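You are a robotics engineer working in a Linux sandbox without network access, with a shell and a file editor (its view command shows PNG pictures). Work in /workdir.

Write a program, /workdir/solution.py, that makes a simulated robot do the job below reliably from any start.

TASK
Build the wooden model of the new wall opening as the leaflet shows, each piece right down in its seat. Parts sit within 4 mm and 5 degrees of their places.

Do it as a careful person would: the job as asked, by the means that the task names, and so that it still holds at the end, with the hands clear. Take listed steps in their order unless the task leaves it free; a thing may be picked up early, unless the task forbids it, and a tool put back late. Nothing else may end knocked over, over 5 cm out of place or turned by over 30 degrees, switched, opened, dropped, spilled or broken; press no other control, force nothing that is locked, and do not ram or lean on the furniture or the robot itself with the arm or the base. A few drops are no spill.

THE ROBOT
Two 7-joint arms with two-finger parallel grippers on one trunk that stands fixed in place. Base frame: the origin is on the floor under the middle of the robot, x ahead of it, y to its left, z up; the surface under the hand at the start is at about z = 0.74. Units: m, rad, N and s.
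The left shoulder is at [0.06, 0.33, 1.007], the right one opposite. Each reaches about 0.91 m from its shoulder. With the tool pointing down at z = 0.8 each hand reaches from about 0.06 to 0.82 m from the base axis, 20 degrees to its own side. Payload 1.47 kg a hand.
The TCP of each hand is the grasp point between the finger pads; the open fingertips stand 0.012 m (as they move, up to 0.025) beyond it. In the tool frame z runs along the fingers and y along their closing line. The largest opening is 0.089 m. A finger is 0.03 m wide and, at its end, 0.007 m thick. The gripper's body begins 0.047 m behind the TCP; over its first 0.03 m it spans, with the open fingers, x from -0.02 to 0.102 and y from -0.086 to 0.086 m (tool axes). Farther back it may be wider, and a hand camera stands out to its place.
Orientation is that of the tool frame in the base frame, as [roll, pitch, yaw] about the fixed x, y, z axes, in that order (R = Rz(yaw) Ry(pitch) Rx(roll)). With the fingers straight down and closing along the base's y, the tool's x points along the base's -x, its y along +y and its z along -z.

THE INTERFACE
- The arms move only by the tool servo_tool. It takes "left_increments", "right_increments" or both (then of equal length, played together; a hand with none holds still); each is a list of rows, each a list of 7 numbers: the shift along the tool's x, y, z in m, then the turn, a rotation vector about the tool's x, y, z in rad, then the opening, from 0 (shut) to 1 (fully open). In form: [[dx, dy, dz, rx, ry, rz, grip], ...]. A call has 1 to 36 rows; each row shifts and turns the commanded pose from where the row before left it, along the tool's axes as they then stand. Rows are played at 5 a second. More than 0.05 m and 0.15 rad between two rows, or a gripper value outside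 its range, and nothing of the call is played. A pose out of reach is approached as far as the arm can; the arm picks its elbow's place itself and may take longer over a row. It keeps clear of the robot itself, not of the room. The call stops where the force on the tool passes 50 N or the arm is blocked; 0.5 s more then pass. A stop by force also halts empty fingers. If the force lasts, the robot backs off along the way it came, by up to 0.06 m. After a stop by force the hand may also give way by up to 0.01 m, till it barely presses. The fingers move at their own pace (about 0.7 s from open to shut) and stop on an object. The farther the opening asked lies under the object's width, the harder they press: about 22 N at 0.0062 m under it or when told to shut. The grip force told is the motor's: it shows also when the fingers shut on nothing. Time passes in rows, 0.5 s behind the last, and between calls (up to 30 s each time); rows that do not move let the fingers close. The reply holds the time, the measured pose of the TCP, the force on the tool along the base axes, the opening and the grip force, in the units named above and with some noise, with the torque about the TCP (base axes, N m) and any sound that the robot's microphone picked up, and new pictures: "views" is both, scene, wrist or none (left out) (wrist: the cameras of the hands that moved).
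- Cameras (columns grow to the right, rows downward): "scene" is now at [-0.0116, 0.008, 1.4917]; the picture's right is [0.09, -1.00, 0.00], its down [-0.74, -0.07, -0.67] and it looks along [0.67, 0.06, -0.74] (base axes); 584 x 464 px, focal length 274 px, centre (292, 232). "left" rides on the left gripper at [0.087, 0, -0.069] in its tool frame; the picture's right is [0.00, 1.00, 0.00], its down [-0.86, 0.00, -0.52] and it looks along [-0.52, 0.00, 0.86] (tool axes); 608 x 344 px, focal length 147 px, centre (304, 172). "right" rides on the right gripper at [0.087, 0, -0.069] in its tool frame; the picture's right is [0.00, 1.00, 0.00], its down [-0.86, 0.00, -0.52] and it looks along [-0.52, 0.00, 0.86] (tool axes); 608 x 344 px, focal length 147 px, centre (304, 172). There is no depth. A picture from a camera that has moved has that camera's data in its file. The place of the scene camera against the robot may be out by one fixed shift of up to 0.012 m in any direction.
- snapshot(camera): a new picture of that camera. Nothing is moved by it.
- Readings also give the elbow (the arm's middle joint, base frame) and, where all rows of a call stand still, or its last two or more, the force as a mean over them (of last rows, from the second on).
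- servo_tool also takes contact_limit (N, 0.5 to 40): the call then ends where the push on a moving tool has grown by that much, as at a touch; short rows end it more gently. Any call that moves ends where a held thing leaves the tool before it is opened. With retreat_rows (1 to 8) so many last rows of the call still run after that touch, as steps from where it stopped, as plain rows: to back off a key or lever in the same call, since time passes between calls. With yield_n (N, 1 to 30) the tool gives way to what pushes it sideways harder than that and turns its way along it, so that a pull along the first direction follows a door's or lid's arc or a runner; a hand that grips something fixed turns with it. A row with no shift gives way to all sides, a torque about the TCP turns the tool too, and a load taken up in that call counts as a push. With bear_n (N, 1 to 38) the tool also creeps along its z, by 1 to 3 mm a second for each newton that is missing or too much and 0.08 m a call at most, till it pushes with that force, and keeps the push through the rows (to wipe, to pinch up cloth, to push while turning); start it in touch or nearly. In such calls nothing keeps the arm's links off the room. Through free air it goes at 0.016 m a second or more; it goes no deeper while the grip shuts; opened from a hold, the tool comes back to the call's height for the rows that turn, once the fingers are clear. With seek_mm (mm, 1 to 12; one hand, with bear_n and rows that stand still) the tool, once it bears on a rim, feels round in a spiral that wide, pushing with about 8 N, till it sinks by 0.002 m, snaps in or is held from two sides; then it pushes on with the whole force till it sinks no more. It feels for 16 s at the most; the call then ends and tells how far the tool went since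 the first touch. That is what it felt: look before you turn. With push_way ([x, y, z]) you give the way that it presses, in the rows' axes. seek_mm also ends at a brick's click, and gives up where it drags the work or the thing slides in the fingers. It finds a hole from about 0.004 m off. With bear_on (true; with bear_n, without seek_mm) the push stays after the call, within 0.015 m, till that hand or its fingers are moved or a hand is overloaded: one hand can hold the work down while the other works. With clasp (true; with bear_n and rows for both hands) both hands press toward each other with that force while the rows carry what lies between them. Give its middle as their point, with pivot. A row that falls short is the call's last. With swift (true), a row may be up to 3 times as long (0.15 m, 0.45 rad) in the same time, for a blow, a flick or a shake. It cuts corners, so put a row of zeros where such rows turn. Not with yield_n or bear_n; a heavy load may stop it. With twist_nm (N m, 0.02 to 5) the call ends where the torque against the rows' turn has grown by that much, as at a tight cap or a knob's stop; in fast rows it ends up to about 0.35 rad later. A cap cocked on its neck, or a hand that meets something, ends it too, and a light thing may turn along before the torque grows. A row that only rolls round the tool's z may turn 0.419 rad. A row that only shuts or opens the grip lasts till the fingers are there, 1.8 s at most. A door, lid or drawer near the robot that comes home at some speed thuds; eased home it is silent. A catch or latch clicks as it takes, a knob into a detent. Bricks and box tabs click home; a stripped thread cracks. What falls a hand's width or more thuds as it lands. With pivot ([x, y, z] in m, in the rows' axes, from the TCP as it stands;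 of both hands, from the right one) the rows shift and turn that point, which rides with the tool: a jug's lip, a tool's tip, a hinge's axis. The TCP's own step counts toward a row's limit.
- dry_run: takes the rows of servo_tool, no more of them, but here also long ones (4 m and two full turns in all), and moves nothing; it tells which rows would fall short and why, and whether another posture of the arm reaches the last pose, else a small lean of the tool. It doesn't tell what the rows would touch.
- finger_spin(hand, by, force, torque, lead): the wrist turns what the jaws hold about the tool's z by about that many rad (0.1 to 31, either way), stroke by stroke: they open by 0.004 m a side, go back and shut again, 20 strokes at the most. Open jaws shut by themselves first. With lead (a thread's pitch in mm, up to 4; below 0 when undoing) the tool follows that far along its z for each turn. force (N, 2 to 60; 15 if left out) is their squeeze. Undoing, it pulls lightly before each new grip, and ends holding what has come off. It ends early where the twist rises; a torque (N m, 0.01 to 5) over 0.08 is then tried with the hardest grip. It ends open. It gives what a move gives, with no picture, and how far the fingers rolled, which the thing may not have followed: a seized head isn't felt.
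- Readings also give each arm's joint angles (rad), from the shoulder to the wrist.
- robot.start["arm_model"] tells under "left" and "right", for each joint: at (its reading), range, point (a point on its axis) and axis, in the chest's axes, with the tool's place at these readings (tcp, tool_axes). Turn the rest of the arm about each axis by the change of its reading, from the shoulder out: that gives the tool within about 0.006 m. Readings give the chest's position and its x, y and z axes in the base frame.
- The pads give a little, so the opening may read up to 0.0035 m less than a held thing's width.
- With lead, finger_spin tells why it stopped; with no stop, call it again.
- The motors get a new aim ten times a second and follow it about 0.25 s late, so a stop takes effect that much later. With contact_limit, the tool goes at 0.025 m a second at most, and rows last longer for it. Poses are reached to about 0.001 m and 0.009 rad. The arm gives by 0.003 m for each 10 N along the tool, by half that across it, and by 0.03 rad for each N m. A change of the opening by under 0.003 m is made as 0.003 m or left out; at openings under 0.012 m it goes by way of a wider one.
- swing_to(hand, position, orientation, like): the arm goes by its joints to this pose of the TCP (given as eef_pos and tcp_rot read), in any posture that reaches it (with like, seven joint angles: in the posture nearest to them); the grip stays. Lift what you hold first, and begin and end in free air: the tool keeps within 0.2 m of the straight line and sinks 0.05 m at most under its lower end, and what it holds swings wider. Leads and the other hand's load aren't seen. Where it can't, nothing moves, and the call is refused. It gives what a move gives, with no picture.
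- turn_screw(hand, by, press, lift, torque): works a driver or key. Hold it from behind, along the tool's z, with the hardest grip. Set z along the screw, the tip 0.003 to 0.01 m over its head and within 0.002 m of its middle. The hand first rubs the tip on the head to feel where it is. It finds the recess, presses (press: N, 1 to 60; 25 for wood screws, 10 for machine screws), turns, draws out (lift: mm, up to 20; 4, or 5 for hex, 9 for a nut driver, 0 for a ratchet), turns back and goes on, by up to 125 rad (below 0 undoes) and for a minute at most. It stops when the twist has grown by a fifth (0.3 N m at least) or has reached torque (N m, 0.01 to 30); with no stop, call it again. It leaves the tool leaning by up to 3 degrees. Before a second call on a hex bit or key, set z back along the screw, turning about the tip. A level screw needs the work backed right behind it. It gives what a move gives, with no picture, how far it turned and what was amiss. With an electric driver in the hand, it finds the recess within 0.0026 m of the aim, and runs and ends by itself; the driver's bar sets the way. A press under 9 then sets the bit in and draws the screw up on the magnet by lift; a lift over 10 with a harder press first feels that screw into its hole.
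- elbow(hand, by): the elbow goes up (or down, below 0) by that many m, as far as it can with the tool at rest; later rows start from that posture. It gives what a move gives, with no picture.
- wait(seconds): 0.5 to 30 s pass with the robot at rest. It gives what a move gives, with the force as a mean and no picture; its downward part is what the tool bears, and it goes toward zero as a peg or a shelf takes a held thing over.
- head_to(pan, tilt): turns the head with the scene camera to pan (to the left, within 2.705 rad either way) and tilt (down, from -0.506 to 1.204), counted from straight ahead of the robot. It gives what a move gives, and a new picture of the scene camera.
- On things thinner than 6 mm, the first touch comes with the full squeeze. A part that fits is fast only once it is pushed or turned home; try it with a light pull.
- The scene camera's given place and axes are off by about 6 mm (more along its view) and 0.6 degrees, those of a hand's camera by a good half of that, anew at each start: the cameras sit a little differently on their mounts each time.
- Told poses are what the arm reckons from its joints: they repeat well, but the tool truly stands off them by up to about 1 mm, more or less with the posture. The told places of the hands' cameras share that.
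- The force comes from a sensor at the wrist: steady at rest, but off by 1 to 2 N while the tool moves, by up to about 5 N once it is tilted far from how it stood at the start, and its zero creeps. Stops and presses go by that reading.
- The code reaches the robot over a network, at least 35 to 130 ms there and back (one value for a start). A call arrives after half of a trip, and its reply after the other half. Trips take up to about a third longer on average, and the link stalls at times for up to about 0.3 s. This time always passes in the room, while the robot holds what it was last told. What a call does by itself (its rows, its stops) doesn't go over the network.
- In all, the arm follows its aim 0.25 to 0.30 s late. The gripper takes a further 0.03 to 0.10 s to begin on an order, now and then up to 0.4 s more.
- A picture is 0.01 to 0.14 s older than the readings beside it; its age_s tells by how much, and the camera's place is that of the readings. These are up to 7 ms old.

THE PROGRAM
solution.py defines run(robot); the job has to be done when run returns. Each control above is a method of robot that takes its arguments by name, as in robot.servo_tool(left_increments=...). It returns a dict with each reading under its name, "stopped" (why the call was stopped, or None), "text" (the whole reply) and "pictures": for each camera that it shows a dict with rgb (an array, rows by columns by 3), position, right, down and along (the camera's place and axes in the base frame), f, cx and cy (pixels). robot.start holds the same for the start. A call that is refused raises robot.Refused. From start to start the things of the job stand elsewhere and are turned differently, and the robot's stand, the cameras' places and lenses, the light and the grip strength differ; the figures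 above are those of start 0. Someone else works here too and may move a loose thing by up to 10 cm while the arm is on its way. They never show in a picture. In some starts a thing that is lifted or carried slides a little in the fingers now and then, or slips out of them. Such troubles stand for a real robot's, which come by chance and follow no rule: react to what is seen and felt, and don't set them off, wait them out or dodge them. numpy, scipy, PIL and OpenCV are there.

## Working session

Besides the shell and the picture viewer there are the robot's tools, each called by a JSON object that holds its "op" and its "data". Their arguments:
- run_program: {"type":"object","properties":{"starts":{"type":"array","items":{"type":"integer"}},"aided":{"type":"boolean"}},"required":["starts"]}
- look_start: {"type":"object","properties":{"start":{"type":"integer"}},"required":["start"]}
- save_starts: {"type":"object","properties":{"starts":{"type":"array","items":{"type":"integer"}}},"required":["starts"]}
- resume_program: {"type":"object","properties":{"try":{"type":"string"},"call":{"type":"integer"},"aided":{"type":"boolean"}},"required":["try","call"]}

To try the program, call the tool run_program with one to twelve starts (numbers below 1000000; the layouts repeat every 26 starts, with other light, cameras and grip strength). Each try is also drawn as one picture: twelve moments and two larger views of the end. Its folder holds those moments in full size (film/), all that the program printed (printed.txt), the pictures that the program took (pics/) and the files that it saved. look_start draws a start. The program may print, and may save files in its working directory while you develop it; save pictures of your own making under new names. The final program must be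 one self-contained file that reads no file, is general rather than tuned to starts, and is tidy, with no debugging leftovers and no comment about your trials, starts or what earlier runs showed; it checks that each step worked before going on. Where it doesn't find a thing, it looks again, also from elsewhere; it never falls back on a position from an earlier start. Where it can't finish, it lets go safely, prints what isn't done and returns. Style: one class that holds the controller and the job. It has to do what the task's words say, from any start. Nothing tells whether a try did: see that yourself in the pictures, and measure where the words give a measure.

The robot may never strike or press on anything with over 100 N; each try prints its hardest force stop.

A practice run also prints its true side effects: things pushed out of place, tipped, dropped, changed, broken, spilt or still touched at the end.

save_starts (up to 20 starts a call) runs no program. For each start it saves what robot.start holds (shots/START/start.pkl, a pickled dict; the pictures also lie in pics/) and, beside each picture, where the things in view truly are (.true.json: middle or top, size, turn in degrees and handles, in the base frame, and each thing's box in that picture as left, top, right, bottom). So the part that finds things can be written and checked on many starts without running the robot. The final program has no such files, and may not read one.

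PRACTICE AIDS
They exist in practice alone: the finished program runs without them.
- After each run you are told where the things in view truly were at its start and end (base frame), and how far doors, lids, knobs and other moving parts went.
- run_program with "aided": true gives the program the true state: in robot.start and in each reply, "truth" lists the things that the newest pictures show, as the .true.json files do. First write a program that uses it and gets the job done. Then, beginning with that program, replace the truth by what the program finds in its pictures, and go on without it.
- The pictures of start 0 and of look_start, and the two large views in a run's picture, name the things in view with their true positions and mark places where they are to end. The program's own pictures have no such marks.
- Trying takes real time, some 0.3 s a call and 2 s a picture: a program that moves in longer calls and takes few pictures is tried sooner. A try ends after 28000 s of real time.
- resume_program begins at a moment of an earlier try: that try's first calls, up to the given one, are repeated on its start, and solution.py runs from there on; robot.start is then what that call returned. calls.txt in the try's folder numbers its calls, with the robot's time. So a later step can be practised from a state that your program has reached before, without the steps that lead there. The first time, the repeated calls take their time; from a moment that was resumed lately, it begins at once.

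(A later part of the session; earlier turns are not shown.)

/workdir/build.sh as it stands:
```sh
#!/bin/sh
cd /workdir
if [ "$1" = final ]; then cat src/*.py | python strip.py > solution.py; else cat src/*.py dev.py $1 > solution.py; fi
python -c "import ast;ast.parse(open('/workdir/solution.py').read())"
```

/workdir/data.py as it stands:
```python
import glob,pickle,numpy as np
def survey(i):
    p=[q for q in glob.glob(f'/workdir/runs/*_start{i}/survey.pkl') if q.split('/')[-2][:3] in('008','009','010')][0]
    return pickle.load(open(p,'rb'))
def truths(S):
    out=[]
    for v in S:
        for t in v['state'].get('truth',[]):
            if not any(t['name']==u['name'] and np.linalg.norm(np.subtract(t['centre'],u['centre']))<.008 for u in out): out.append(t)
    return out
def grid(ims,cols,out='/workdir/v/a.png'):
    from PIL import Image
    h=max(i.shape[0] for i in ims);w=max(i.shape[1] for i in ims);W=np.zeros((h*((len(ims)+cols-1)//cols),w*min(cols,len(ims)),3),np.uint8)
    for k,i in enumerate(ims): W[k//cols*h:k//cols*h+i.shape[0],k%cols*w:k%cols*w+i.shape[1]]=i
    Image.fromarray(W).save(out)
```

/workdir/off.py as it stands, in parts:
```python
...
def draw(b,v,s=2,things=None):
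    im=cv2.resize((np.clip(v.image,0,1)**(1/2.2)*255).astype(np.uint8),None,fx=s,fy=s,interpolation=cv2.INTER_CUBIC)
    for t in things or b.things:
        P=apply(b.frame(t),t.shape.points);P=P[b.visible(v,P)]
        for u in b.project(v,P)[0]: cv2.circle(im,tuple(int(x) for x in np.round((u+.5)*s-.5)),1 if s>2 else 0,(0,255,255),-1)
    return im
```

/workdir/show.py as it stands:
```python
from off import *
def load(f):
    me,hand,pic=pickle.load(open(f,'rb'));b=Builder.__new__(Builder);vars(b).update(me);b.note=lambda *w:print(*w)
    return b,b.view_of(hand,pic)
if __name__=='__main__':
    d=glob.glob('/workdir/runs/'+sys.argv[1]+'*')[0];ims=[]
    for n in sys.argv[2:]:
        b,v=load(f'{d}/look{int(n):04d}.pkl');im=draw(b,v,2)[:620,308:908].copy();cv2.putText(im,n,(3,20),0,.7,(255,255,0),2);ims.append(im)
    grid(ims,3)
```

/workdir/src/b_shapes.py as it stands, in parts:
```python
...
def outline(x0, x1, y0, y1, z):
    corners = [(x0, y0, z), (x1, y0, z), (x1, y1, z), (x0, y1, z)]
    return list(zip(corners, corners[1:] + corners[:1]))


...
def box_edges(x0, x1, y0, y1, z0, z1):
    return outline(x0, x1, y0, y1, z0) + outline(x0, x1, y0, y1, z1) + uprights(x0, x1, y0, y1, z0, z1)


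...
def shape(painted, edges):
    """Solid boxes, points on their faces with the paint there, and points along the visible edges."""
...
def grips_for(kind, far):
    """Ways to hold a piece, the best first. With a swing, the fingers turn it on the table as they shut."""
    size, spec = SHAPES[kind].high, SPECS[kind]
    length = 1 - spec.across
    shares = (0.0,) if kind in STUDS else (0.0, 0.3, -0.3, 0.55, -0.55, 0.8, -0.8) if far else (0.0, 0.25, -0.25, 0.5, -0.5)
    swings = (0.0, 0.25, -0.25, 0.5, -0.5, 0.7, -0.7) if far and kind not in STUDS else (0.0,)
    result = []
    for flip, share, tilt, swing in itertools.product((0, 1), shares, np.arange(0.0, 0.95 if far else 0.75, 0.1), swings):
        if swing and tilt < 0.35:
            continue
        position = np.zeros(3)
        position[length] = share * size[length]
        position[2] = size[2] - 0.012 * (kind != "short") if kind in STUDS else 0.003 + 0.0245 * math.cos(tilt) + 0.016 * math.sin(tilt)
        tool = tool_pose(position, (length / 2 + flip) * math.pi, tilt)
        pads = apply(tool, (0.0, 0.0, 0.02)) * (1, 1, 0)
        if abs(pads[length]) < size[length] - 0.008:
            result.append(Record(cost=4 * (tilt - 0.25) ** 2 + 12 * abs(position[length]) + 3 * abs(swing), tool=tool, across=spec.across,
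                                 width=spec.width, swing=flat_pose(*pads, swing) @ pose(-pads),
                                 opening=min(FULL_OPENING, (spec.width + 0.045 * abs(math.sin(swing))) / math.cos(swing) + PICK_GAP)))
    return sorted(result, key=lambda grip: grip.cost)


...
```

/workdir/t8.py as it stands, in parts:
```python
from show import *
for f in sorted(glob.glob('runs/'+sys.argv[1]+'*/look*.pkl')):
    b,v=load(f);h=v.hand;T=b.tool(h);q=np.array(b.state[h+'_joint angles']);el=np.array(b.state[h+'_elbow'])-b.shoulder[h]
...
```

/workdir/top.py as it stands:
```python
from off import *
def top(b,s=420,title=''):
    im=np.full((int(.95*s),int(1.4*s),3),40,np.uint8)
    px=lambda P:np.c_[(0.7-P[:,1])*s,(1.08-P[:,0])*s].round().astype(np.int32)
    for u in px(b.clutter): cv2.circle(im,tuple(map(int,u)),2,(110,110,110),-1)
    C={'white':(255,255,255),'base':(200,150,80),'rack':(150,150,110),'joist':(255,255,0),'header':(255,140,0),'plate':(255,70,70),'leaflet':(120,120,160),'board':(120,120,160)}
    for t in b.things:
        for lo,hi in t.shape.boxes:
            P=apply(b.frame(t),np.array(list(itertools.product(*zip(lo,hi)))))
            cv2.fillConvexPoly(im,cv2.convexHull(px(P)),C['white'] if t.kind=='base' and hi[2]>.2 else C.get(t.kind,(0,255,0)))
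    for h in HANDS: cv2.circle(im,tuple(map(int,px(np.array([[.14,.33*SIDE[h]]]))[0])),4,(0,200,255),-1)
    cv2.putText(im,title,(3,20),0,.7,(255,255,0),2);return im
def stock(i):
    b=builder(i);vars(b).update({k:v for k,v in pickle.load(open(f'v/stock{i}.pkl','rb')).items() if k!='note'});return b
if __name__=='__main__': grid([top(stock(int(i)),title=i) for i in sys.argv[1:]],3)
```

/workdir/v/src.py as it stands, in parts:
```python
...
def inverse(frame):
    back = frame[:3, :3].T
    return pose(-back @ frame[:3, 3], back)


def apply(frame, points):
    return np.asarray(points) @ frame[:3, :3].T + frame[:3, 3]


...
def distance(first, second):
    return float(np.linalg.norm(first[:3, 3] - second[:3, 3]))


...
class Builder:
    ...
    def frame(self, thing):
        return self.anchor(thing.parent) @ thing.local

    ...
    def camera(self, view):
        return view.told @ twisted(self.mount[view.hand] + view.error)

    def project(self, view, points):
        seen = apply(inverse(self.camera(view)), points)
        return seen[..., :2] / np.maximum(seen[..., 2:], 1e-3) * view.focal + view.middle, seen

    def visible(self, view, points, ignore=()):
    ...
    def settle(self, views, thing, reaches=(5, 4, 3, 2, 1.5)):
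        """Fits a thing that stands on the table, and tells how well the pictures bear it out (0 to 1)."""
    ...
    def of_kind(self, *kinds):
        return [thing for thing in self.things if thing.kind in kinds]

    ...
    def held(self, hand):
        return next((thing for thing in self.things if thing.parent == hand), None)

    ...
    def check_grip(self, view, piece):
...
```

```bash
cd /workdir && sed -i 's/        if abs(pads\[length\]) < size\[length\] - 0.008:/        if kind in STUDS or abs(pads[length]) < size[length] - 0.008:/' src/b_shapes.py
export OMP_NUM_THREADS=1 OPENBLAS_NUM_THREADS=1 && (python t4.py 0 1 2 3 4 5 6 7 8 9 10 11 12 > v/o1.txt 2>&1 & python t4.py 13 14 15 16 17 18 19 20 21 22 23 24 25 > v/o2.txt 2>&1; wait); cat v/o1.txt v/o2.txt
```

```text
0 [ 0.64 -0.01] -90 | 46 >[0.35 0.  ] [pr 0.4] [jl 0.4] pull r a0.07 r0.0 13/13 | 8 final 7.7 6s
1 [ 0.7  -0.07] -88 | 12 [jl 0.3] final 9.6 6s
2 [ 0.66 -0.1 ] -90 | 50 >[ 0.49 -0.1 ] [pr 0.4] pull r a0.00 r0.15 4/9 | 13 [jl 3.4 t0.7 s0.2 st0.616] final 7.5 11s
3 [ 0.62 -0.1 ] 84 | 49 >[ 0.42 -0.14] [pl 0.7] pull r a0.00 r0.0 11/11 | 16 [hr 5.7 t0.9 s-0.7 st0.621] final 7.7 20s
4 [ 0.85 -0.12] 38 | 530 >[ 0.46 -0.1 ] [pr 0.2] [jl 0.1] pull r a-0.04 r0.0 17/17 | 7 final 6.6 9s
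5 [ 0.63 -0.1 ] -92 | 86 >[ 0.46 -0.07] [pr 0.4] [jl 0.1] pull r a0.03 r0.0 9/9 | 12 [jl 4.1 t0.8 s0.2 st0.622] final 6.0 11s
6 [ 0.77 -0.07] 51 | 231 >[ 0.46 -0.1 ] [pl 0.1] pull r a0.00 r0.0 15/15 | 6 final 6.3 6s
7 [ 0.77 -0.06] 23 | 374 >[ 0.46 -0.07] [pr 1.1] [jl 0.3] pull r a-0.04 r0.0 15/15 | 6 final 6.5 7s
8 [ 0.62 -0.09] -89 | 48 >[ 0.46 -0.1 ] [pl 1.3] [jr 0.4] pull r a0.00 r0.0 9/9 | 5 final 5.3 6s
9 [ 0.62 -0.07] -85 | 21 >[ 0.42 -0.07] [pl 0.2] pull l a-0.03 r0.0 9/9 | 10 [jr 2.2 t0.5 s0.5 st0.607] final 4.9 11s
10 [0.79 0.03] 85 | 445 >[0.39 0.  ] [pr 1.0] [jl 0.2] [jr 0.3] pull r a-0.07 r0.0 19/19 | 7 final 6.7 7s
11 [ 0.74 -0.08] -92 | 19 [hl 0.8] [jl 0.3] [jl 0.4] final 15.1 10s
12 [ 0.62 -0.07] -90 | 47 >[ 0.53 -0.1 ] [pl 1.8 t0.2 s0.0 st0.442] pull r a0.00 r0.0 7/7 | 10 final 9.8 10s
13 [ 0.65 -0.08] -92 | 50 >[ 0.49 -0.07] [pr 0.4] pull r a0.07 r0.0 9/9 | 11 [hl 3.5 t0.7 s0.2 st0.618] final 5.3 10s
14 [ 0.71 -0.08] -85 | 17 >[ 0.67 -0.07] pull r a0.04 r0.45 3/3 | 12 [jl 0.1] [jl 0.2] final 8.5 6s
15 [ 0.73 -0.01] 5 | 327 >[ 0.49 -0.07] [pr 0.7] pull l a-0.00 r0.0 11/11 | 6 final 5.8 6s
16 [0.62 0.05] -90 | 13 [jr 5.1 t0.8 s-0.2 st0.608] final 5.5 5s
17 [ 0.62 -0.03] -84 | 46 >[ 0.39 -0.03] [pr 0.5] [jl 0.0] pull l a-0.03 r0.0 11/11 | 7 final 7.4 8s
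18 [ 0.6  -0.09] -87 | 54 [pl 4.6 t0.7 s0.0 st0.615] final 47.7 9s
19 [ 0.75 -0.02] -96 | 29 >[0.6 0. ] [pr 0.2] pull r a0.07 r0.45 4/9 | 13 >[0.6 0. ] pull r a0.04 r0.3 4/5 | 7 final 7.1 10s
20 [ 0.63 -0.06] -94 | 47 >[ 0.42 -0.1 ] [pl 1.1] [jr 0.3] pull r a0.00 r0.0 11/11 | 6 final 6.0 6s
21 [ 0.74 -0.14] -88 | 15 [hl 1.6 t0.2 s0.0 st0.621] [jl 0.3] final 11.2 9s
22 [ 0.66 -0.12] 174 | 135 >[ 0.49 -0.1 ] [pr 0.2] pull r a0.00 r0.0 9/9 | 12 [jr 2.8 t0.6 s-0.5 st0.608] final 7.0 13s
23 [ 0.75 -0.09] -38 | 60 >[ 0.63 -0.07] [pr 0.2] pull l a-0.07 r0.0 7/7 | 12 [jl 0.2] [jl 0.2] final 12.3 15s
24 [0.77 0.01] -179 | 368 >[0.39 0.  ] [pr 0.5] pull r a0.00 r0.0 17/17 | 6 final 5.7 7s
25 [ 0.61 -0.04] -94 | 46 >[ 0.39 -0.03] [pr 0.5] [jl 0.1] pull r a-0.00 r0.0 11/11 | 12 [jr 3.8 t0.8 s-0.5 st0.607] final 5.4 12s
```

```bash
cd /workdir && ./build.sh
```

```text
(no output)
```

{"op": "run_program", "data": {"starts": [0,3,16], "aided": true}}

```text
start 0: the program ran to its end; ended at 548 s after 262 calls; force stops 0; side effects: fm plate is still touched; picture: runs/016_start0/film.png
truly, at the start (base frame, m): model floor and wall middle [0.637, -0.01, 0.859], turned -90.0 degrees; long model stud middle [0.729, -0.341, 0.849], turned -101.0 degrees; long model stud middle [0.742, -0.278, 0.849], turned -101.0 degrees; long model stud middle [0.674, -0.33, 0.849], turned -101.0 degrees; long model stud middle [0.687, -0.267, 0.849], turned -101.0 degrees; model jack stud middle [0.619, -0.319, 0.814], turned -101.0 degrees; model jack stud middle [0.632, -0.256, 0.814], turned -101.0 degrees; short model stud middle [0.564, -0.308, 0.771], turned -101.0 degrees; short model stud middle [0.577, -0.246, 0.771], turned -101.0 degrees; short model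 stud middle [0.522, -0.235, 0.771], turned -101.0 degrees; model header middle [0.696, 0.32, 0.754], turned -100.0 degrees; model top plate middle [0.482, -0.013, 0.756], turned -88.0 degrees; model joist middle [0.362, 0.039, 0.751], turned -15.0 degrees; model joist middle [0.403, 0.289, 0.751], turned 22.0 degrees; model joist middle [0.551, 0.508, 0.751], turned -136.0 degrees; model joist middle [0.509, 0.307, 0.751], turned -28.0 degrees
truly, at the end (base frame, m): model floor and wall middle [0.349, 0.003, 0.859], turned -91.0 degrees; long model stud middle [0.298, -0.085, 0.849], turned -91.0 degrees; long model stud middle [0.297, -0.141, 0.849], turned -91.0 degrees; long model stud middle [0.301, 0.092, 0.849], turned -91.0 degrees; long model stud middle [0.302, 0.148, 0.849], turned -91.0 degrees; model jack stud middle [0.298, -0.071, 0.814], turned -91.0 degrees; model jack stud middle [0.301, 0.079, 0.814], turned -91.0 degrees; short model stud middle [0.299, -0.046, 0.927], turned -91.0 degrees; short model stud middle [0.3, 0.05, 0.927], turned -91.0 degrees; short model stud middle [0.3, 0.002, 0.927], turned -91.0 degrees; model header middle [0.3, 0.002, 0.898], turned 89.0 degrees; model top plate middle [0.351, 0.007, 1.076], turned -130.0 degrees; model joist middle [0.427, 0.48, 0.751], turned 45.0 degrees; model joist middle [0.851, 0.02, 0.751], turned -95.0 degrees; model joist middle [0.403, 0.289, 0.751], turned 22.0 degrees; model joist middle [0.551, 0.508, 0.751], turned -136.0 degrees
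EXC Trouble("the plate won't go into its seat") File "solution.py", line 1242, in insert
seat errors 1/0 1/0 2/1 1/0 3/0 3/0 3/0 2/0 1/0 1/0 126/14 274/0 307/0 346/0 388/0 433/0 479/0
real 469 s, cpu 40, looks 59

start 3: the program ran to its end; ended at 732 s after 356 calls; force stops 0; side effects: none; picture: runs/016_start3/film.png
truly, at the start (base frame, m): model floor and wall middle [0.619, -0.104, 0.859], turned 84.0 degrees; long model stud middle [0.798, -0.436, 0.849], turned -91.0 degrees; long model stud middle [0.8, -0.372, 0.849], turned -91.0 degrees; long model stud middle [0.742, -0.435, 0.849], turned -91.0 degrees; long model stud middle [0.744, -0.371, 0.849], turned -91.0 degrees; model jack stud middle [0.686, -0.434, 0.814], turned -91.0 degrees; model jack stud middle [0.688, -0.37, 0.814], turned -91.0 degrees; short model stud middle [0.63, -0.433, 0.771], turned -91.0 degrees; short model stud middle [0.632, -0.369, 0.771], turned -91.0 degrees; short model stud middle [0.576, -0.367, 0.771], turned -91.0 degrees; model header middle [0.86, -0.077, 0.754], turned -89.0 degrees; model top plate middle [0.429, -0.154, 0.756], turned -100.0 degrees; model joist middle [0.517, 0.101, 0.751], turned -91.0 degrees; model joist middle [0.527, 0.153, 0.751], turned -89.0 degrees; model joist middle [0.582, 0.187, 0.751], turned 87.0 degrees; model joist middle [0.437, 0.205, 0.751], turned -72.0 degrees
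truly, at the end (base frame, m): model floor and wall middle [0.421, -0.139, 0.859], turned 84.0 degrees; long model stud middle [0.455, -0.289, 0.849], turned -96.0 degrees; long model stud middle [0.461, -0.232, 0.849], turned -97.0 degrees; long model stud middle [0.482, -0.056, 0.849], turned -96.0 degrees; model jack stud middle [0.462, -0.219, 0.814], turned -96.0 degrees; model header middle [0.472, -0.143, 0.898], turned 84.0 degrees; model top plate middle [0.472, -0.145, 0.962], turned 83.0 degrees; model joist middle [0.408, -0.219, 0.975], turned -96.0 degrees; model joist middle [0.427, -0.058, 0.975], turned -96.0 degrees; model joist middle [0.433, -0.004, 0.975], turned 84.0 degrees; model joist middle [0.402, -0.273, 0.975], turned -96.0 degrees; model joist middle [0.416, -0.165, 0.975], turned -96.0 degrees; model joist middle [0.421, -0.112, 0.975], turned -96.0 degrees; blue faucet cartridge middle [0.337, 0.742, 0.796], turned -90.0 degrees; soap pump middle [0.397, 0.77, 0.783], turned -90.0 degrees; spout gasket middle [0.22, 0.77, 0.787], turned -90.0 degrees
seat errors 151/0 2/0 1/1 1/0 1/0 ? ? ? 57/1 1/0 1/0 1/0 1/0 1/0 1/0 1/0 0/0
real 603 s, cpu 48, looks 72

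start 16: the program ran to its end; ended at 666 s after 317 calls; force stops 0; side effects: none; picture: runs/016_start16/film.png
truly, at the start (base frame, m): model floor and wall middle [0.616, 0.046, 0.859], turned -90.0 degrees; long model stud middle [0.791, -0.339, 0.849], turned -104.0 degrees; long model stud middle [0.807, -0.277, 0.849], turned -104.0 degrees; long model stud middle [0.737, -0.325, 0.849], turned -104.0 degrees; long model stud middle [0.752, -0.263, 0.849], turned -104.0 degrees; model jack stud middle [0.682, -0.312, 0.814], turned -104.0 degrees; model jack stud middle [0.698, -0.25, 0.814], turned -104.0 degrees; short model stud middle [0.628, -0.298, 0.771], turned -104.0 degrees; short model stud middle [0.644, -0.236, 0.771], turned -104.0 degrees; short model stud middle [0.589, -0.223, 0.771], turned -104.0 degrees; model header middle [0.687, 0.383, 0.754], turned -95.0 degrees; model top plate middle [0.435, -0.106, 0.756], turned -74.0 degrees; model joist middle [0.525, 0.26, 0.751], turned -92.0 degrees; model joist middle [0.799, 0.009, 0.751], turned -9.0 degrees; model joist middle [0.599, 0.353, 0.751], turned 164.0 degrees; model joist middle [0.464, 0.344, 0.751], turned 67.0 degrees
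truly, at the end (base frame, m): model floor and wall middle [0.614, 0.046, 0.859], turned -90.0 degrees; long model stud middle [0.564, -0.099, 0.849], turned -90.0 degrees; long model stud middle [0.565, 0.191, 0.849], turned -90.0 degrees; long model stud middle [0.564, -0.042, 0.849], turned -90.0 degrees; long model stud middle [0.564, 0.134, 0.849], turned -90.0 degrees; model jack stud middle [0.565, 0.121, 0.814], turned -90.0 degrees; model jack stud middle [0.564, -0.029, 0.814], turned -90.0 degrees; short model stud middle [0.564, 0.093, 0.927], turned -90.0 degrees; model header middle [0.564, 0.045, 0.898], turned 90.0 degrees; model top plate middle [0.564, 0.045, 0.961], turned -90.0 degrees; model joist middle [0.619, 0.181, 0.975], turned -90.0 degrees; model joist middle [0.618, 0.019, 0.975], turned 90.0 degrees; model joist middle [0.618, -0.089, 0.975], turned 90.0 degrees; model joist middle [0.617, -0.036, 0.975], turned 90.0 degrees; model joist middle [0.618, 0.072, 0.975], turned -90.0 degrees; model joist middle [0.619, 0.127, 0.975], turned -90.0 degrees
seat errors 1/0 1/0 1/0 1/0 0/0 1/0 1/0 1/0 1/0 1/0 1/0 1/0 55/0 53/0 1/0 1/0 1/0
real 560 s, cpu 35, looks 68
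```

```bash
cd /workdir; grep -v "steer\|route\|search" runs/016_start0/log.txt | cut -c1-150 | awk '$1>225' | head -70; for s in 3 16; do echo; grep -h "down\|shut\|STOP\|EXTRA" runs/016_start$s/log.txt | grep -v touch\$ | awk '{printf "%s %s %s; ", $1,$3,$4}'; done
```

```text
 226  478.6 down 0.20 [ 0.6 -0.2  3.7] None
 229  481.9    truth short 3  [ 1.8 -2.1 -0.5] tilt 0 dyaw 0.1
 229  481.9 confirm base 0.92 [-0.038  0.206] -1
 229  481.9 refine long 0.67 [0. 0. 0.] [-1.  1.  1.]
 229  481.9 take plate right 0.19 0.20 0.00 [0.   0.   0.03]
 233  491.2    truth short 8  [ 1.8 -2.3 -0.5] tilt 0 dyaw 0.2
 233  491.2    truth short 3  [ 1.9 -2.3 -0.5] tilt 0 dyaw 0.2
 233  491.2    truth header 15  [ 1.9 -2.3 -0. ] tilt 0 dyaw 0.2
 233  491.2 confirm plate 0.95 [-0.146  0.012] 0
 236  496.1 shut 32.00 [0.2 0.6 0.2]
 239  506.0    truth short 8  [ 1.8 -2.3 -0.5] tilt 0 dyaw 0.2
 239  506.0    truth short 3  [ 1.9 -2.3 -0.5] tilt 0 dyaw 0.2
 239  506.0    truth header 15  [ 1.9 -2.3 -0. ] tilt 0 dyaw 0.2
 239  506.0    truth plate 14 held [-0.3  1.  -0.7] tilt 0 dyaw 0.2
 239  506.0 grip 0.72 [-0.1 -0.2 -1.1] [ 1. 13.  3.]
 239  506.0 confirm base 0.19 [1.167 0.525] 0
 241  509.1    truth short 8  [ 1.8 -2.3 -0.5] tilt 0 dyaw 0.2
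 241  509.1    truth short 3  [ 1.9 -2.3 -0.5] tilt 0 dyaw 0.2
 241  509.1    truth header 15  [ 1.9 -2.3 -0. ] tilt 0 dyaw 0.2
 241  509.1    truth plate 14 held [0.8 0.4 0.7] tilt 14 dyaw 0.3
 243  512.3    truth plate 14 held [0.5 1.4 1.2] tilt 1 dyaw -0.1
 243  512.3 grip 0.76 [-0.1  0.1  0.2] [ 1.  3. -1.]
 243  512.3 confirm base 0.20 [0.417 0.446] 0
 245  515.5    truth plate 14 held [0.4 0.5 1. ] tilt 14 dyaw -0.5
 247  520.6    truth short 8  [ 1.2 -2.6 -0.5] tilt 0 dyaw 0.1
 247  520.6    truth short 3  [ 1.3 -2.5 -0.5] tilt 0 dyaw 0.1
 247  520.6    truth header 15  [ 1.3 -2.5  0. ] tilt 0 dyaw 0.1
 247  520.6    truth plate 14 held [-0.   1.1  0.7] tilt 1 dyaw 0.2
 247  520.6 grip 0.77 [-0.1 -0.3 -0.2] [1. 0. 2.]
 247  520.6 confirm base 0.26 [0.32  0.207] 0
 249  523.7    truth short 8  [ 1.2 -2.6 -0.5] tilt 0 dyaw 0.1
 249  523.7    truth short 3  [ 1.3 -2.5 -0.5] tilt 0 dyaw 0.1
 249  523.7    truth header 15  [ 1.3 -2.5  0. ] tilt 0 dyaw 0.1
 249  523.7    truth plate 14 held [0.4 0.1 1.5] tilt 14 dyaw 0.2
 251  526.9    truth plate 14 held [0.7 1.1 1.5] tilt 1 dyaw 0.1
 251  526.9 grip 0.77 [ 0.1 -0.2  0.1] [ 1. -1. -0.]
 251  526.9 confirm base 0.19 [0.1   0.533] -1
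 253  530.1    truth plate 14 held [ 1.1 -0.   1.1] tilt 14 dyaw 0.1
 255  533.3    truth plate 14 held [0.7 1.3 0.9] tilt 1 dyaw -0.2
 255  533.3 grip 0.76 [ 0.2  0.6 -0.1] [ 1.  1. -3.]
 255  533.3 confirm base 0.22 [-0.001  0.073] 0
 257  536.4    truth plate 14 held [0.9 0.1 1.7] tilt 14 dyaw -0.5
 259  541.3    truth short 8  [ 1.1 -2.5 -0.5] tilt 0 dyaw 0.1
 259  541.3    truth short 3  [ 1.1 -2.5 -0.5] tilt 0 dyaw 0.1
 259  541.3    truth plate 14 held [0.4 0.8 0.7] tilt 1 dyaw 0.0
 259  541.3 grip 0.75 [0.2 0.  0.1] [ 1. -1. -0.]
 259  541.3 confirm base 0.23 [0.499 0.05 ] 0
 261  544.5    truth short 8  [ 1.1 -2.5 -0.5] tilt 0 dyaw 0.1
 261  544.5    truth short 3  [ 1.1 -2.5 -0.5] tilt 0 dyaw 0.1
 261  544.5    truth plate 14 held [1.1 0.8 1.2] tilt 14 dyaw 0.3
Traceback (most recent call last):
  File "solution.py", line 1332, in run
    try: b.build()
         ~~~~~~~^^
  File "solution.py", line 1272, in build
    self.finish()
    ~~~~~~~~~~~^^
  File "solution.py", line 1265, in finish
    self.install(seat)
    ~~~~~~~~~~~~^^^^^^
  File "solution.py", line 1253, in install
    return self.insert(hand, self.held(hand), seat)
           ~~~~~~~~~~~^^^^^^^^^^^^^^^^^^^^^^^^^^^^^
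  File "solution.py", line 1242, in insert
    raise Trouble("the %s won't go into its seat" % piece.kind)
<run_path>.Trouble: the plate won't go into its seat

27 shut 32.00; 32 down 0.40; 66 shut 27.90; 71 down 0.70; 83 shut 9.90; 89 down -1.10; 97 shut 9.90; 103 down 0.30; 111 shut 9.90; 120 down -0.00; 127 shut 9.90; 132 down 0.10; 141 shut 27.90; 146 down 0.50; 155 shut 9.90; 160 down -0.50; 169 shut 9.90; 174 down -0.90; 181 shut 9.90; 186 down -0.70; 194 shut 9.90; 203 down 34.10; 209 down 0.10; 219 shut 9.90; 226 down 0.50; 234 shut 32.00; 239 down 0.50; 249 shut 9.90; 254 down 12.70; 263 down 12.80; 272 down 13.90; 277 down 0.20; 288 shut 9.90; 295 down -0.20; 304 shut 9.90; 309 down -0.10; 319 shut 9.90; 324 down -0.30; 331 shut 9.90; 338 down -0.40; 345 shut 9.90; 351 down -0.50; 
26 shut 9.90; 31 down -0.10; 40 shut 9.90; 45 down 2.70; 54 shut 9.90; 59 down -0.20; 67 shut 9.90; 75 down -0.40; 82 shut 9.90; 91 down -0.10; 101 shut 28.10; 106 down -0.40; 116 shut 9.90; 121 down -0.90; 128 shut 9.90; 133 down -1.20; 140 shut 9.90; 146 down -0.30; 153 shut 9.90; 159 down -0.40; 166 shut 9.90; 175 down 0.20; 186 shut 31.90; 191 down 0.30; 201 shut 9.90; 206 down 0.40; 214 shut 9.90; 223 down -0.50; 230 shut 9.90; 235 down 12.20; 241 down 12.80; 247 down 13.50; 253 down 0.30; 263 shut 9.90; 268 down 0.20; 275 shut 9.90; 280 down -0.10; 287 shut 9.90; 296 down 14.10; 302 down 3.80; 307 down 13.70; 312 down 1.40; 
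```

View /workdir/runs/016_start16/film.png

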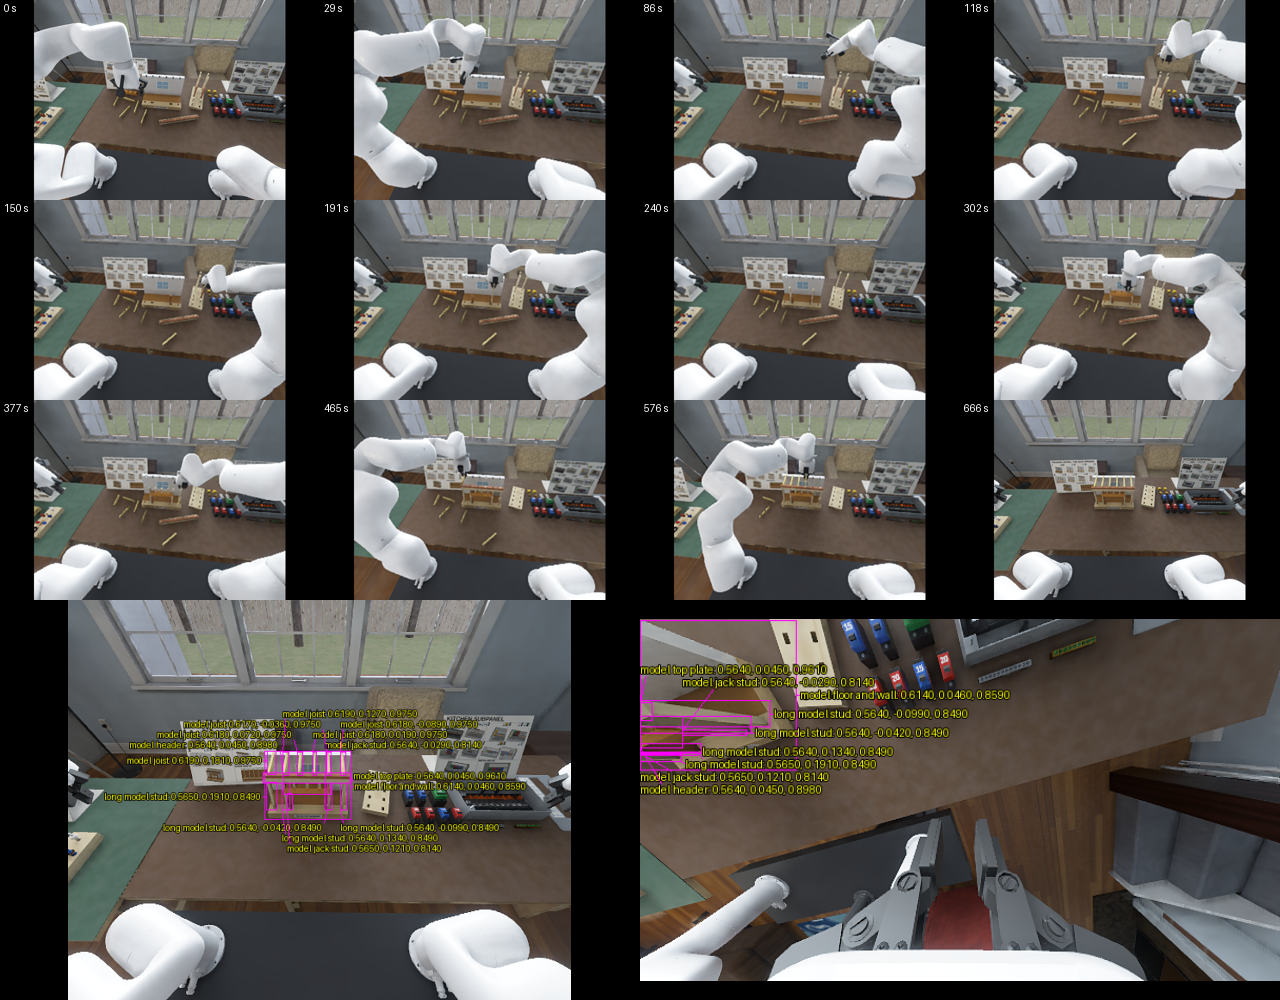

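```bash
cd /workdir && export OMP_NUM_THREADS=1 && grep -v "route\|search" runs/016_start3/log.txt | cut -c1-130 | awk '$1>249 && $1<283' | grep -v "truth short\|truth header" ; grep -v "route\|search" runs/016_start16/log.txt | cut -c1-130 | awk '$1>287 && $1<316' | grep -v steer; cat > show3.py <<'E'
from show import *
ims=[]
for a in sys.argv[1:]:
    r,n=a.split(':');d=glob.glob('/workdir/runs/'+r)[0];f=min(glob.glob(d+'/look*.pkl'),key=lambda f:abs(int(f[-8:-4])-int(n)))
    b,v=load(f);im=draw(b,v,3)[:750,462:1362].copy();cv2.putText(im,r[4:]+' '+f[-8:-4],(3,20),0,.7,(255,255,0),2);ims.append(im)
grid(ims,2)
E
python show3.py 016_start0:239 016_start3:259
```

```text
 252  548.4    truth joist 19 held [-1.3 -0.4  0. ] tilt 0 dyaw -0.5
 252  548.4 grip 0.56 [ 0.5 -0.1  0. ] [-5. -1.  4.]
 252  548.4 confirm base 0.73 [0.186 0.398] -2
 252  548.4 refine plate 0.92 [-0.2 -0.2  0.3] [1. 0. 1.]
 253  549.6 steer [[0.2, -0.0, 0.4], [0.1, -0.4, -0.2]]
 254  551.7 STOP stopped in row 7 (right hand): touch
 254  551.7 down 12.70 [1.1 0.3 0.5] stopped in row 7 (right hand): the force on the tool changed by as much as was asked; the com
 257  554.8    truth joist 19 held [-0.8 -0.2 -0.6] tilt 0 dyaw -0.6
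 257  554.8 grip 0.52 [ 0.1  0.  -0.3] [ 0. -0. -0.]
 257  554.8 confirm base 0.76 [-0.238 -0.387] -1
 257  554.8 refine plate 0.91 [ 0.1 -0.5  0.1] [-6.  0.  3.]
 258  556.0 steer [[0.8, -0.6, -0.3], [1.0, 0.2, 0.3]]
 259  556.9 steer [[-0.2, 0.8, -0.6], [-0.3, 0.2, 0.1]]
 260  557.8 steer [[-0.1, -0.4, 0.3], [-0.2, -0.7, -0.3]]
 261  558.7 steer [[-0.2, -0.0, -0.2], [-0.0, 0.8, 0.4]]
 263  561.7 STOP stopped in row 8 (right hand): touch
 263  561.7 down 12.80 [ 3.3 -0.4  0.4] stopped in row 8 (right hand): the force on the tool changed by as much as was asked; the 
 266  564.8    truth joist 19 held [-0.9 -0.2 -0.5] tilt 1 dyaw -0.6
 266  564.8 grip 0.59 [ 0.2 -0.3 -0.2] [-3. -1.  1.]
 266  564.8 confirm base 0.70 [ 0.167 -0.05 ] -1
 266  564.8 refine plate 0.91 [ 0.3 -0.4  0.1] [-4. -0.  4.]
 267  566.0 steer [[-0.7, -1.0, -0.1], [-0.6, -0.1, -0.1]]
 268  567.0 steer [[-0.5, -0.5, -0.3], [-0.5, -0.9, -0.1]]
 269  567.9 steer [[0.9, 0.9, 0.1], [0.8, 0.4, 0.1]]
 270  568.8 steer [[-0.4, -0.2, 0.2], [-0.5, -0.7, 0.2]]
 272  571.6 STOP stopped in row 7 (right hand): touch
 272  571.6 down 13.90 [0.4 0.1 0.5] stopped in row 7 (right hand): the force on the tool changed by as much as was asked; the com
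 275  574.9    truth joist 19 held [-0.9 -0.9  0.3] tilt 1 dyaw -0.6
 275  574.9 grip 0.56 [ 0.1  0.2 -0.2] [-1. -0.  0.]
 275  574.9 confirm base 0.74 [0.001 0.109] 2
 275  574.9 refine plate 0.88 [ 0.3  0.2 -0. ] [10. -0.  1.]
 276  576.1 steer [[-0.1, -0.3, 0.1], [-0.1, -0.2, -0.0]]
 277  579.4 down 0.20 [ 0.  -0.5  3.2] None
 280  582.9 confirm base 0.80 [0.021 0.213] 0
 280  582.9 refine joist 0.55 [ 0.2  0.  -0.2] [-1. -0. -2.]
 280  582.9 take joist left 0.10 0.30 0.00 [0.    0.    0.031]
 290  627.2    truth joist 17 held [ 1.6  0.1 -1.6] tilt 1 dyaw 0.0
 290  627.2 grip 0.72 [-0.3  0.7 -0.1] [ 3.  1. -3.]
 290  627.2 confirm base 0.98 [ 0.33 -0.35] -1
 290  627.2 refine plate 0.46 [ 0.9 -0.5 -0.1] [ 2. -0.  1.]
 296  633.9 STOP stopped in row 7 (left hand): touch
 296  633.9 down 14.10 [-0.9 -1.5  0.5] stopped in row 7 (left hand): the force on the tool changed by as much as was asked; the c
 299  636.9    truth joist 17 held [ 1.8  0.2 -1.6] tilt 1 dyaw 0.5
 299  636.9 grip 0.71 [ 0.   0.2 -0.1] [1. 0. 0.]
 299  636.9 confirm base 0.96 [-0.393  0.088] 2
 299  636.9 refine plate 0.52 [ 0.6 -0.2  0. ] [ 1. -0. -1.]
 302  642.2 STOP stopped in row 13 (left hand): touch
 302  642.2 down 3.80 [-1.4 -1.2  0.4] stopped in row 13 (left hand): the force on the tool changed by as much as was asked; the c
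 305  645.6    truth joist 17 held [ 2.   0.3 -1.8] tilt 2 dyaw 0.0
 305  645.6 grip 0.72 [ 0.1  0.1 -0.1] [ 1. -0.  0.]
 305  645.6 confirm base 0.98 [ 0.404 -0.087] -1
 305  645.6 refine plate 0.51 [ 0.5 -0.2 -0.2] [ 1. -1.  1.]
 307  649.1 STOP stopped in row 8 (left hand): touch
 307  649.1 down 13.70 [-0.7 -1.4  0.5] stopped in row 8 (left hand): the force on the tool changed by as much as was asked; the c
 310  652.3    truth joist 17 held [ 2.3  0.4 -1.9] tilt 2 dyaw -0.0
 310  652.3 grip 0.69 [ 0.2  0.1 -0.1] [ 1. -0.  1.]
 310  652.3 confirm base 0.97 [-0.388  0.19 ] 0
 310  652.3 refine plate 0.51 [ 0.4  0.1 -0.1] [ 1. -1.  1.]
 312  656.8 down 1.40 [-1.1 -0.8  4.1] None
 315  660.6 confirm base 0.83 [ 0.359 -0.   ] 2
 315  660.6 refine joist 0.84 [-0.   0.4 -0.4] [-2.  0.  4.]
```

View /workdir/v/a.png

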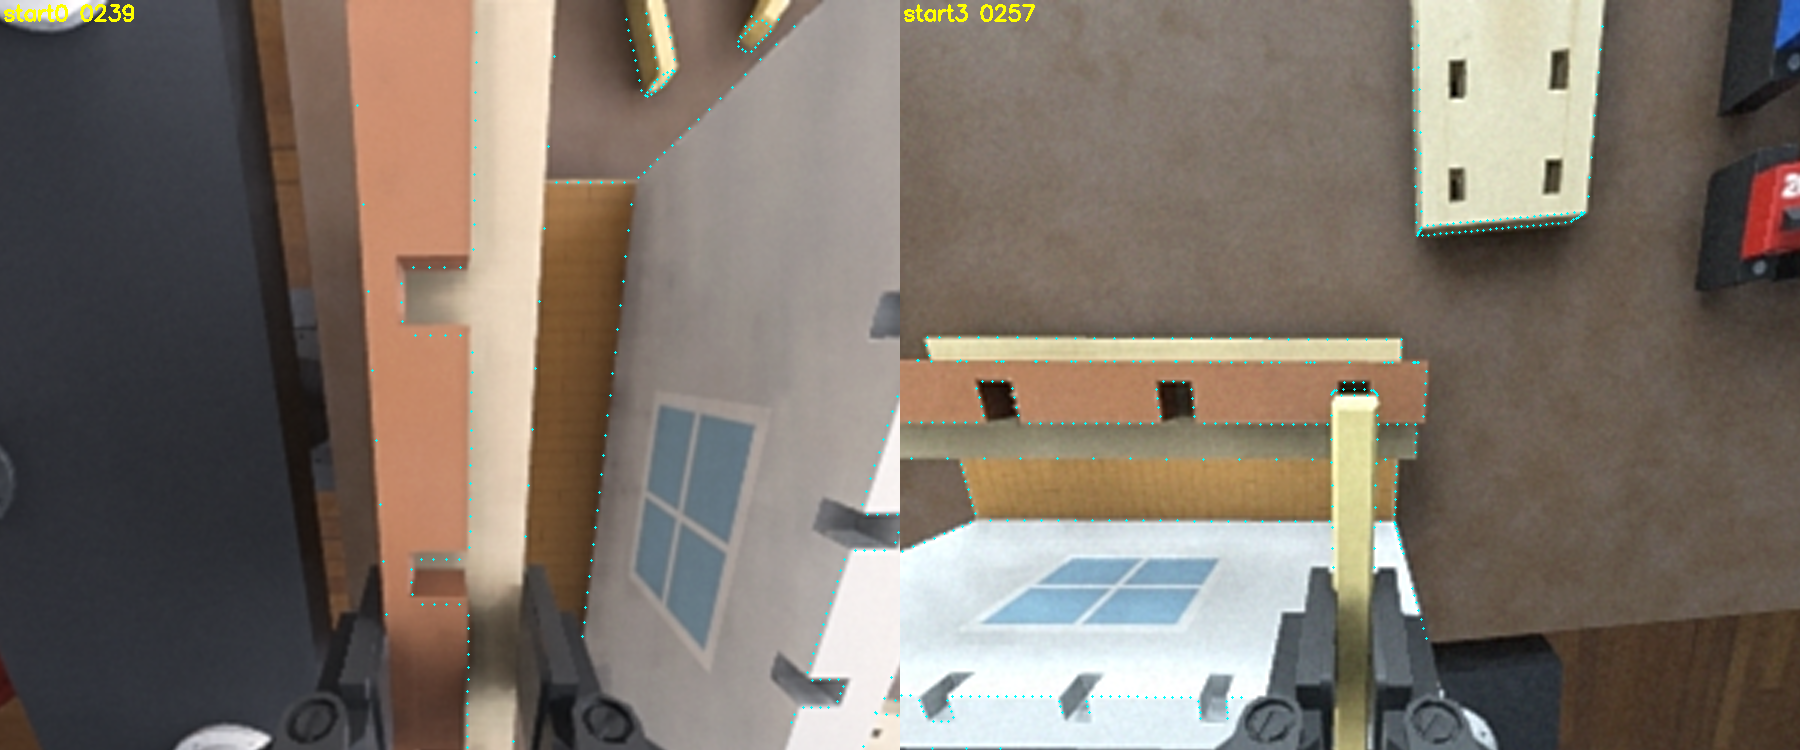

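```bash
cd /workdir && export OMP_NUM_THREADS=1 && cat > zoom.py <<'E'
from show import *
def look(a):
    r,n=a.split(':');d=glob.glob('/workdir/runs/'+r)[0];f=min(glob.glob(d+'/look*.pkl'),key=lambda f:abs(int(f[-8:-4])-int(n)));return load(f)
def zoom(b,v,P,half=22,s=10,things=(),tag=''):
    u=b.project(v,np.array([P]))[0][0].round().astype(int);x0,y0=u-half
    im=np.pad((np.clip(v.image,0,1)**(1/2.2)*255).astype(np.uint8),((200,200),(200,200),(0,0)))[y0+200:y0+200+2*half,x0+200:x0+200+2*half]
    im=cv2.resize(im,None,fx=s,fy=s,interpolation=cv2.INTER_CUBIC)
    for t in things:
        Q=apply(b.frame(t),t.shape.points);Q=Q[b.visible(v,Q)]
        for q in b.project(v,Q)[0]: cv2.circle(im,tuple(int(x) for x in np.round((q-(x0,y0)+.5)*s-.5)),2,(0,0,255),-1)
    cv2.putText(im,tag,(3,20),0,.6,(255,0,0),2);return im
E
cat > t9.py <<'E'
from zoom import *
ims=[]
for a in ('016_start3:257','016_start16:299','016_start16:210','016_start16:283'):
    b,v=look(a);p=b.held(v.hand)
    if p: b.check_grip(v,p)
    else:
        p=min(b.of_kind('joist'),key=lambda t:distance(b.frame(t),v.tool));b.settle([v],p)
    E=[apply(b.frame(p),(0,s*.062,.011)) for s in(1,-1)];E.sort(key=lambda e:-apply(inverse(v.tool),e)[0]);ims.append(zoom(b,v,E[0],things=[p],tag=a))
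for a in ('016_start16:210','016_start16:283','016_start16:28'):
    b,v=look(a);J=sorted(b.of_kind('joist'),key=lambda t:distance(b.frame(t),b.camera(v)))
    for p in J[1:3]:
        if len(ims)<8:
            b.settle([v],p);e=min([apply(b.frame(p),(0,s*.062,.011)) for s in(1,-1)],key=lambda e:np.linalg.norm(e-b.camera(v)[:3,3]));ims.append(zoom(b,v,e,things=[p],tag=a))
grid(ims,4)
E
python t9.py
```

```text
grip 0.52 [ 0.1  0.  -0.3] [ 0. -0. -0.]
grip 0.71 [ 0.   0.2 -0.1] [1. 0. 0.]
```

View /workdir/v/a.png

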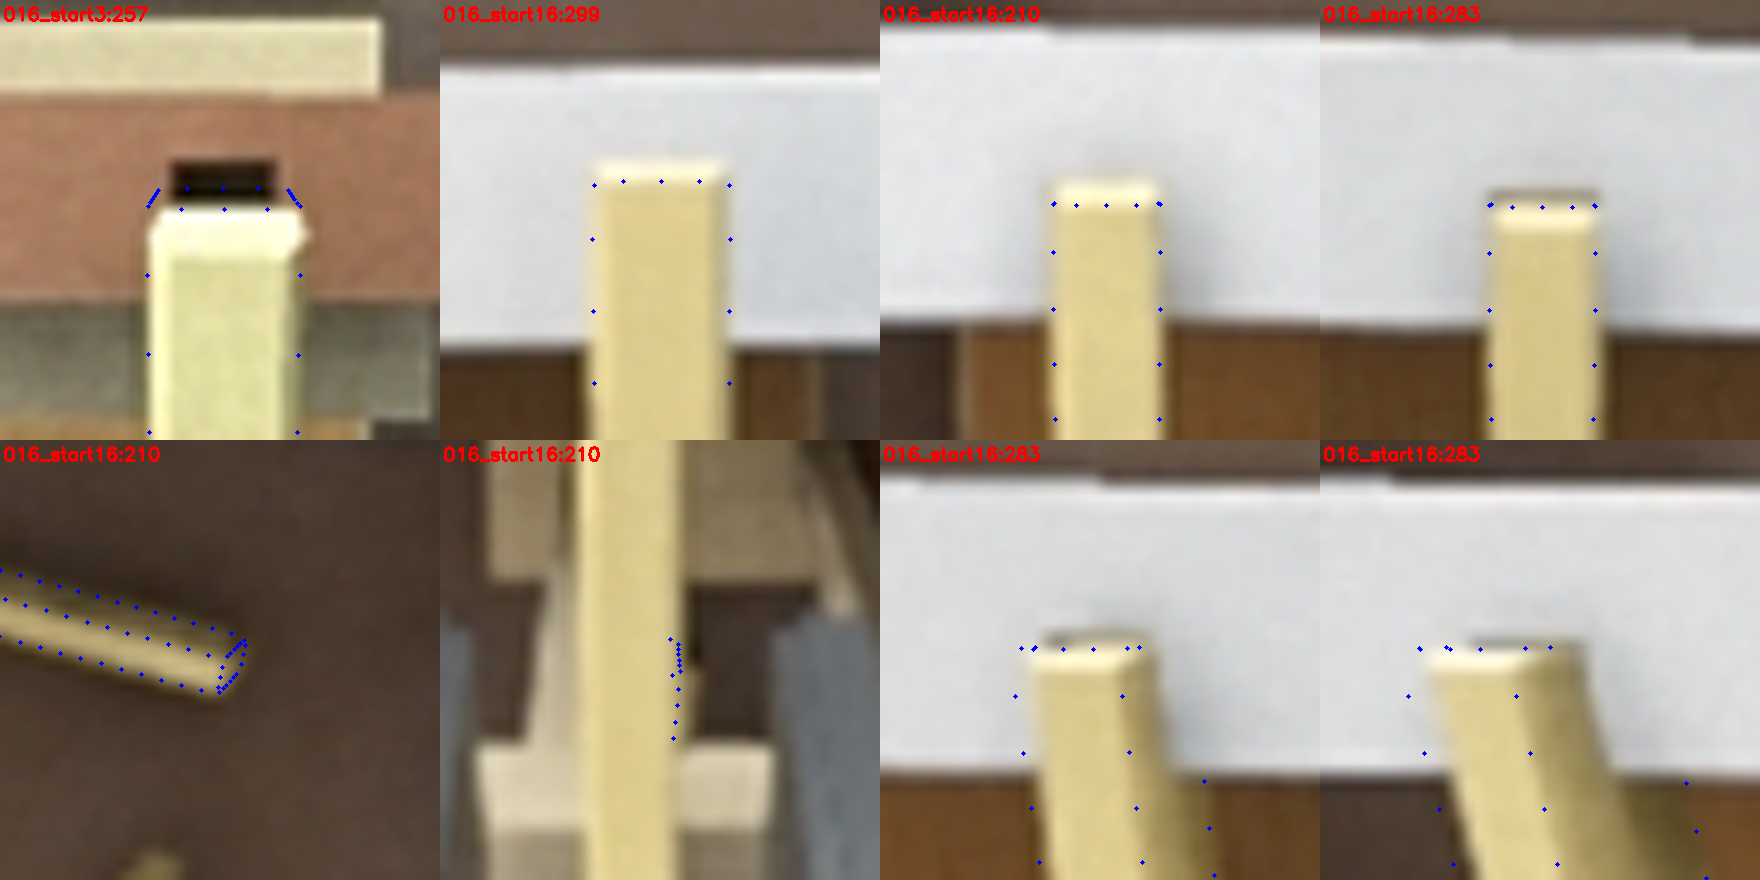

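```bash
cd /workdir && export OMP_NUM_THREADS=1 && for d in runs/013* runs/016*; do echo $d; awk '$1>24 && ($3=="search" || ($3=="confirm" && $5<0.7) || $3=="EXTRA" || $3=="SHORT" || ($3=="route" && $5<-0.003))' $d/log.txt | cut -c1-70 | head -8 | tr '\n' ';'; echo; done; cat > t10.py <<'E'
from show import *
import off
D=[]
for f in sorted(glob.glob('runs/016*/look*.pkl')):
    b,v=load(f);p=b.held(v.hand);b.note=lambda *w:None
    if p and p.kind=='joist': D.append((b,v,p,p.local.copy()))
for ins,h in itertools.product((1.2,1.5,1.8),(2,3,4,6)):
    sh=shape([((-5,5,-64,64,h,22-h),'yellow'),((ins-5,5-ins,ins-64,64-ins,0,22),'yellow')],box_edges(-5,5,-64,64,h,22-h)+outline(ins-5,5-ins,ins-64,64-ins,22)+outline(ins-5,5-ins,ins-64,64-ins,0));S=[];dz=[]
    for b,v,p,l in D: p.shape=sh;p.local=l;S.append(b.check_grip(v,p));dz.append((p.local-l)[:3,3]*1000)
    print(ins,h,'%.3f'%np.mean(S),np.mean(dz,0),np.std(dz,0))
E
python t10.py
```

```text
runs/013_start16

runs/013_start6
 133  281.0 confirm base 0.67 [0.575 1.643] -1; 140  293.3 confirm base 0.64 [-0.029  0.579] 2;
runs/016_start0
 239  506.0 confirm base 0.19 [1.167 0.525] 0; 239  506.0 search base 0.70 [0.348 0.003]; 241  509.1 search base 0.68 [0.349 0.003]; 243  512.3 confirm base 0.20 [0.417 0.446] 0; 243  512.3 search base 0.70 [0.349 0.003]; 245  515.5 search base 0.60 [0.349 0.003]; 245  515.5 search base 0.68 [0.349 0.004]; 247  520.6 confirm base 0.26 [0.32  0.207] 0;
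runs/016_start16

runs/016_start3
  74  190.2 confirm header 0.57 [0.057 0.678] -2;  74  190.2 search header 0.70 [ 0.429 -0.479];  76  196.2 search header 0.92 [ 0.43 -0.47]; 144  344.9 confirm base 0.69 [0.833 0.519] 3; 237  517.1 confirm base 0.64 [ 0.409 -0.545] 6; 242  525.0 confirm base 0.69 [-0.227  0.016] -2;
1.2 2 0.671 [ 0.08  0.15 -0.08] [0.48 0.31 0.22]
1.2 3 0.669 [ 0.14  0.14 -0.1 ] [0.47 0.31 0.24]
1.2 4 0.666 [ 0.19  0.14 -0.12] [0.47 0.3  0.24]
1.2 6 0.645 [ 0.32  0.12 -0.13] [0.47 0.29 0.23]
1.5 2 0.628 [ 0.15  0.12 -0.29] [0.48 0.29 0.19]
1.5 3 0.623 [ 0.21  0.12 -0.24] [0.48 0.29 0.3 ]
1.5 4 0.618 [ 0.26  0.11 -0.3 ] [0.48 0.29 0.26]
1.5 6 0.590 [ 0.36  0.09 -0.33] [0.47 0.28 0.26]
1.8 2 0.503 [ 0.15  0.06 -0.29] [0.46 0.26 0.21]
1.8 3 0.509 [ 0.2   0.05 -0.25] [0.47 0.26 0.28]
1.8 4 0.498 [ 0.23  0.04 -0.29] [0.46 0.26 0.28]
1.8 6 0.491 [ 0.32 -0.01 -0.32] [0.53 0.25 0.29]
```

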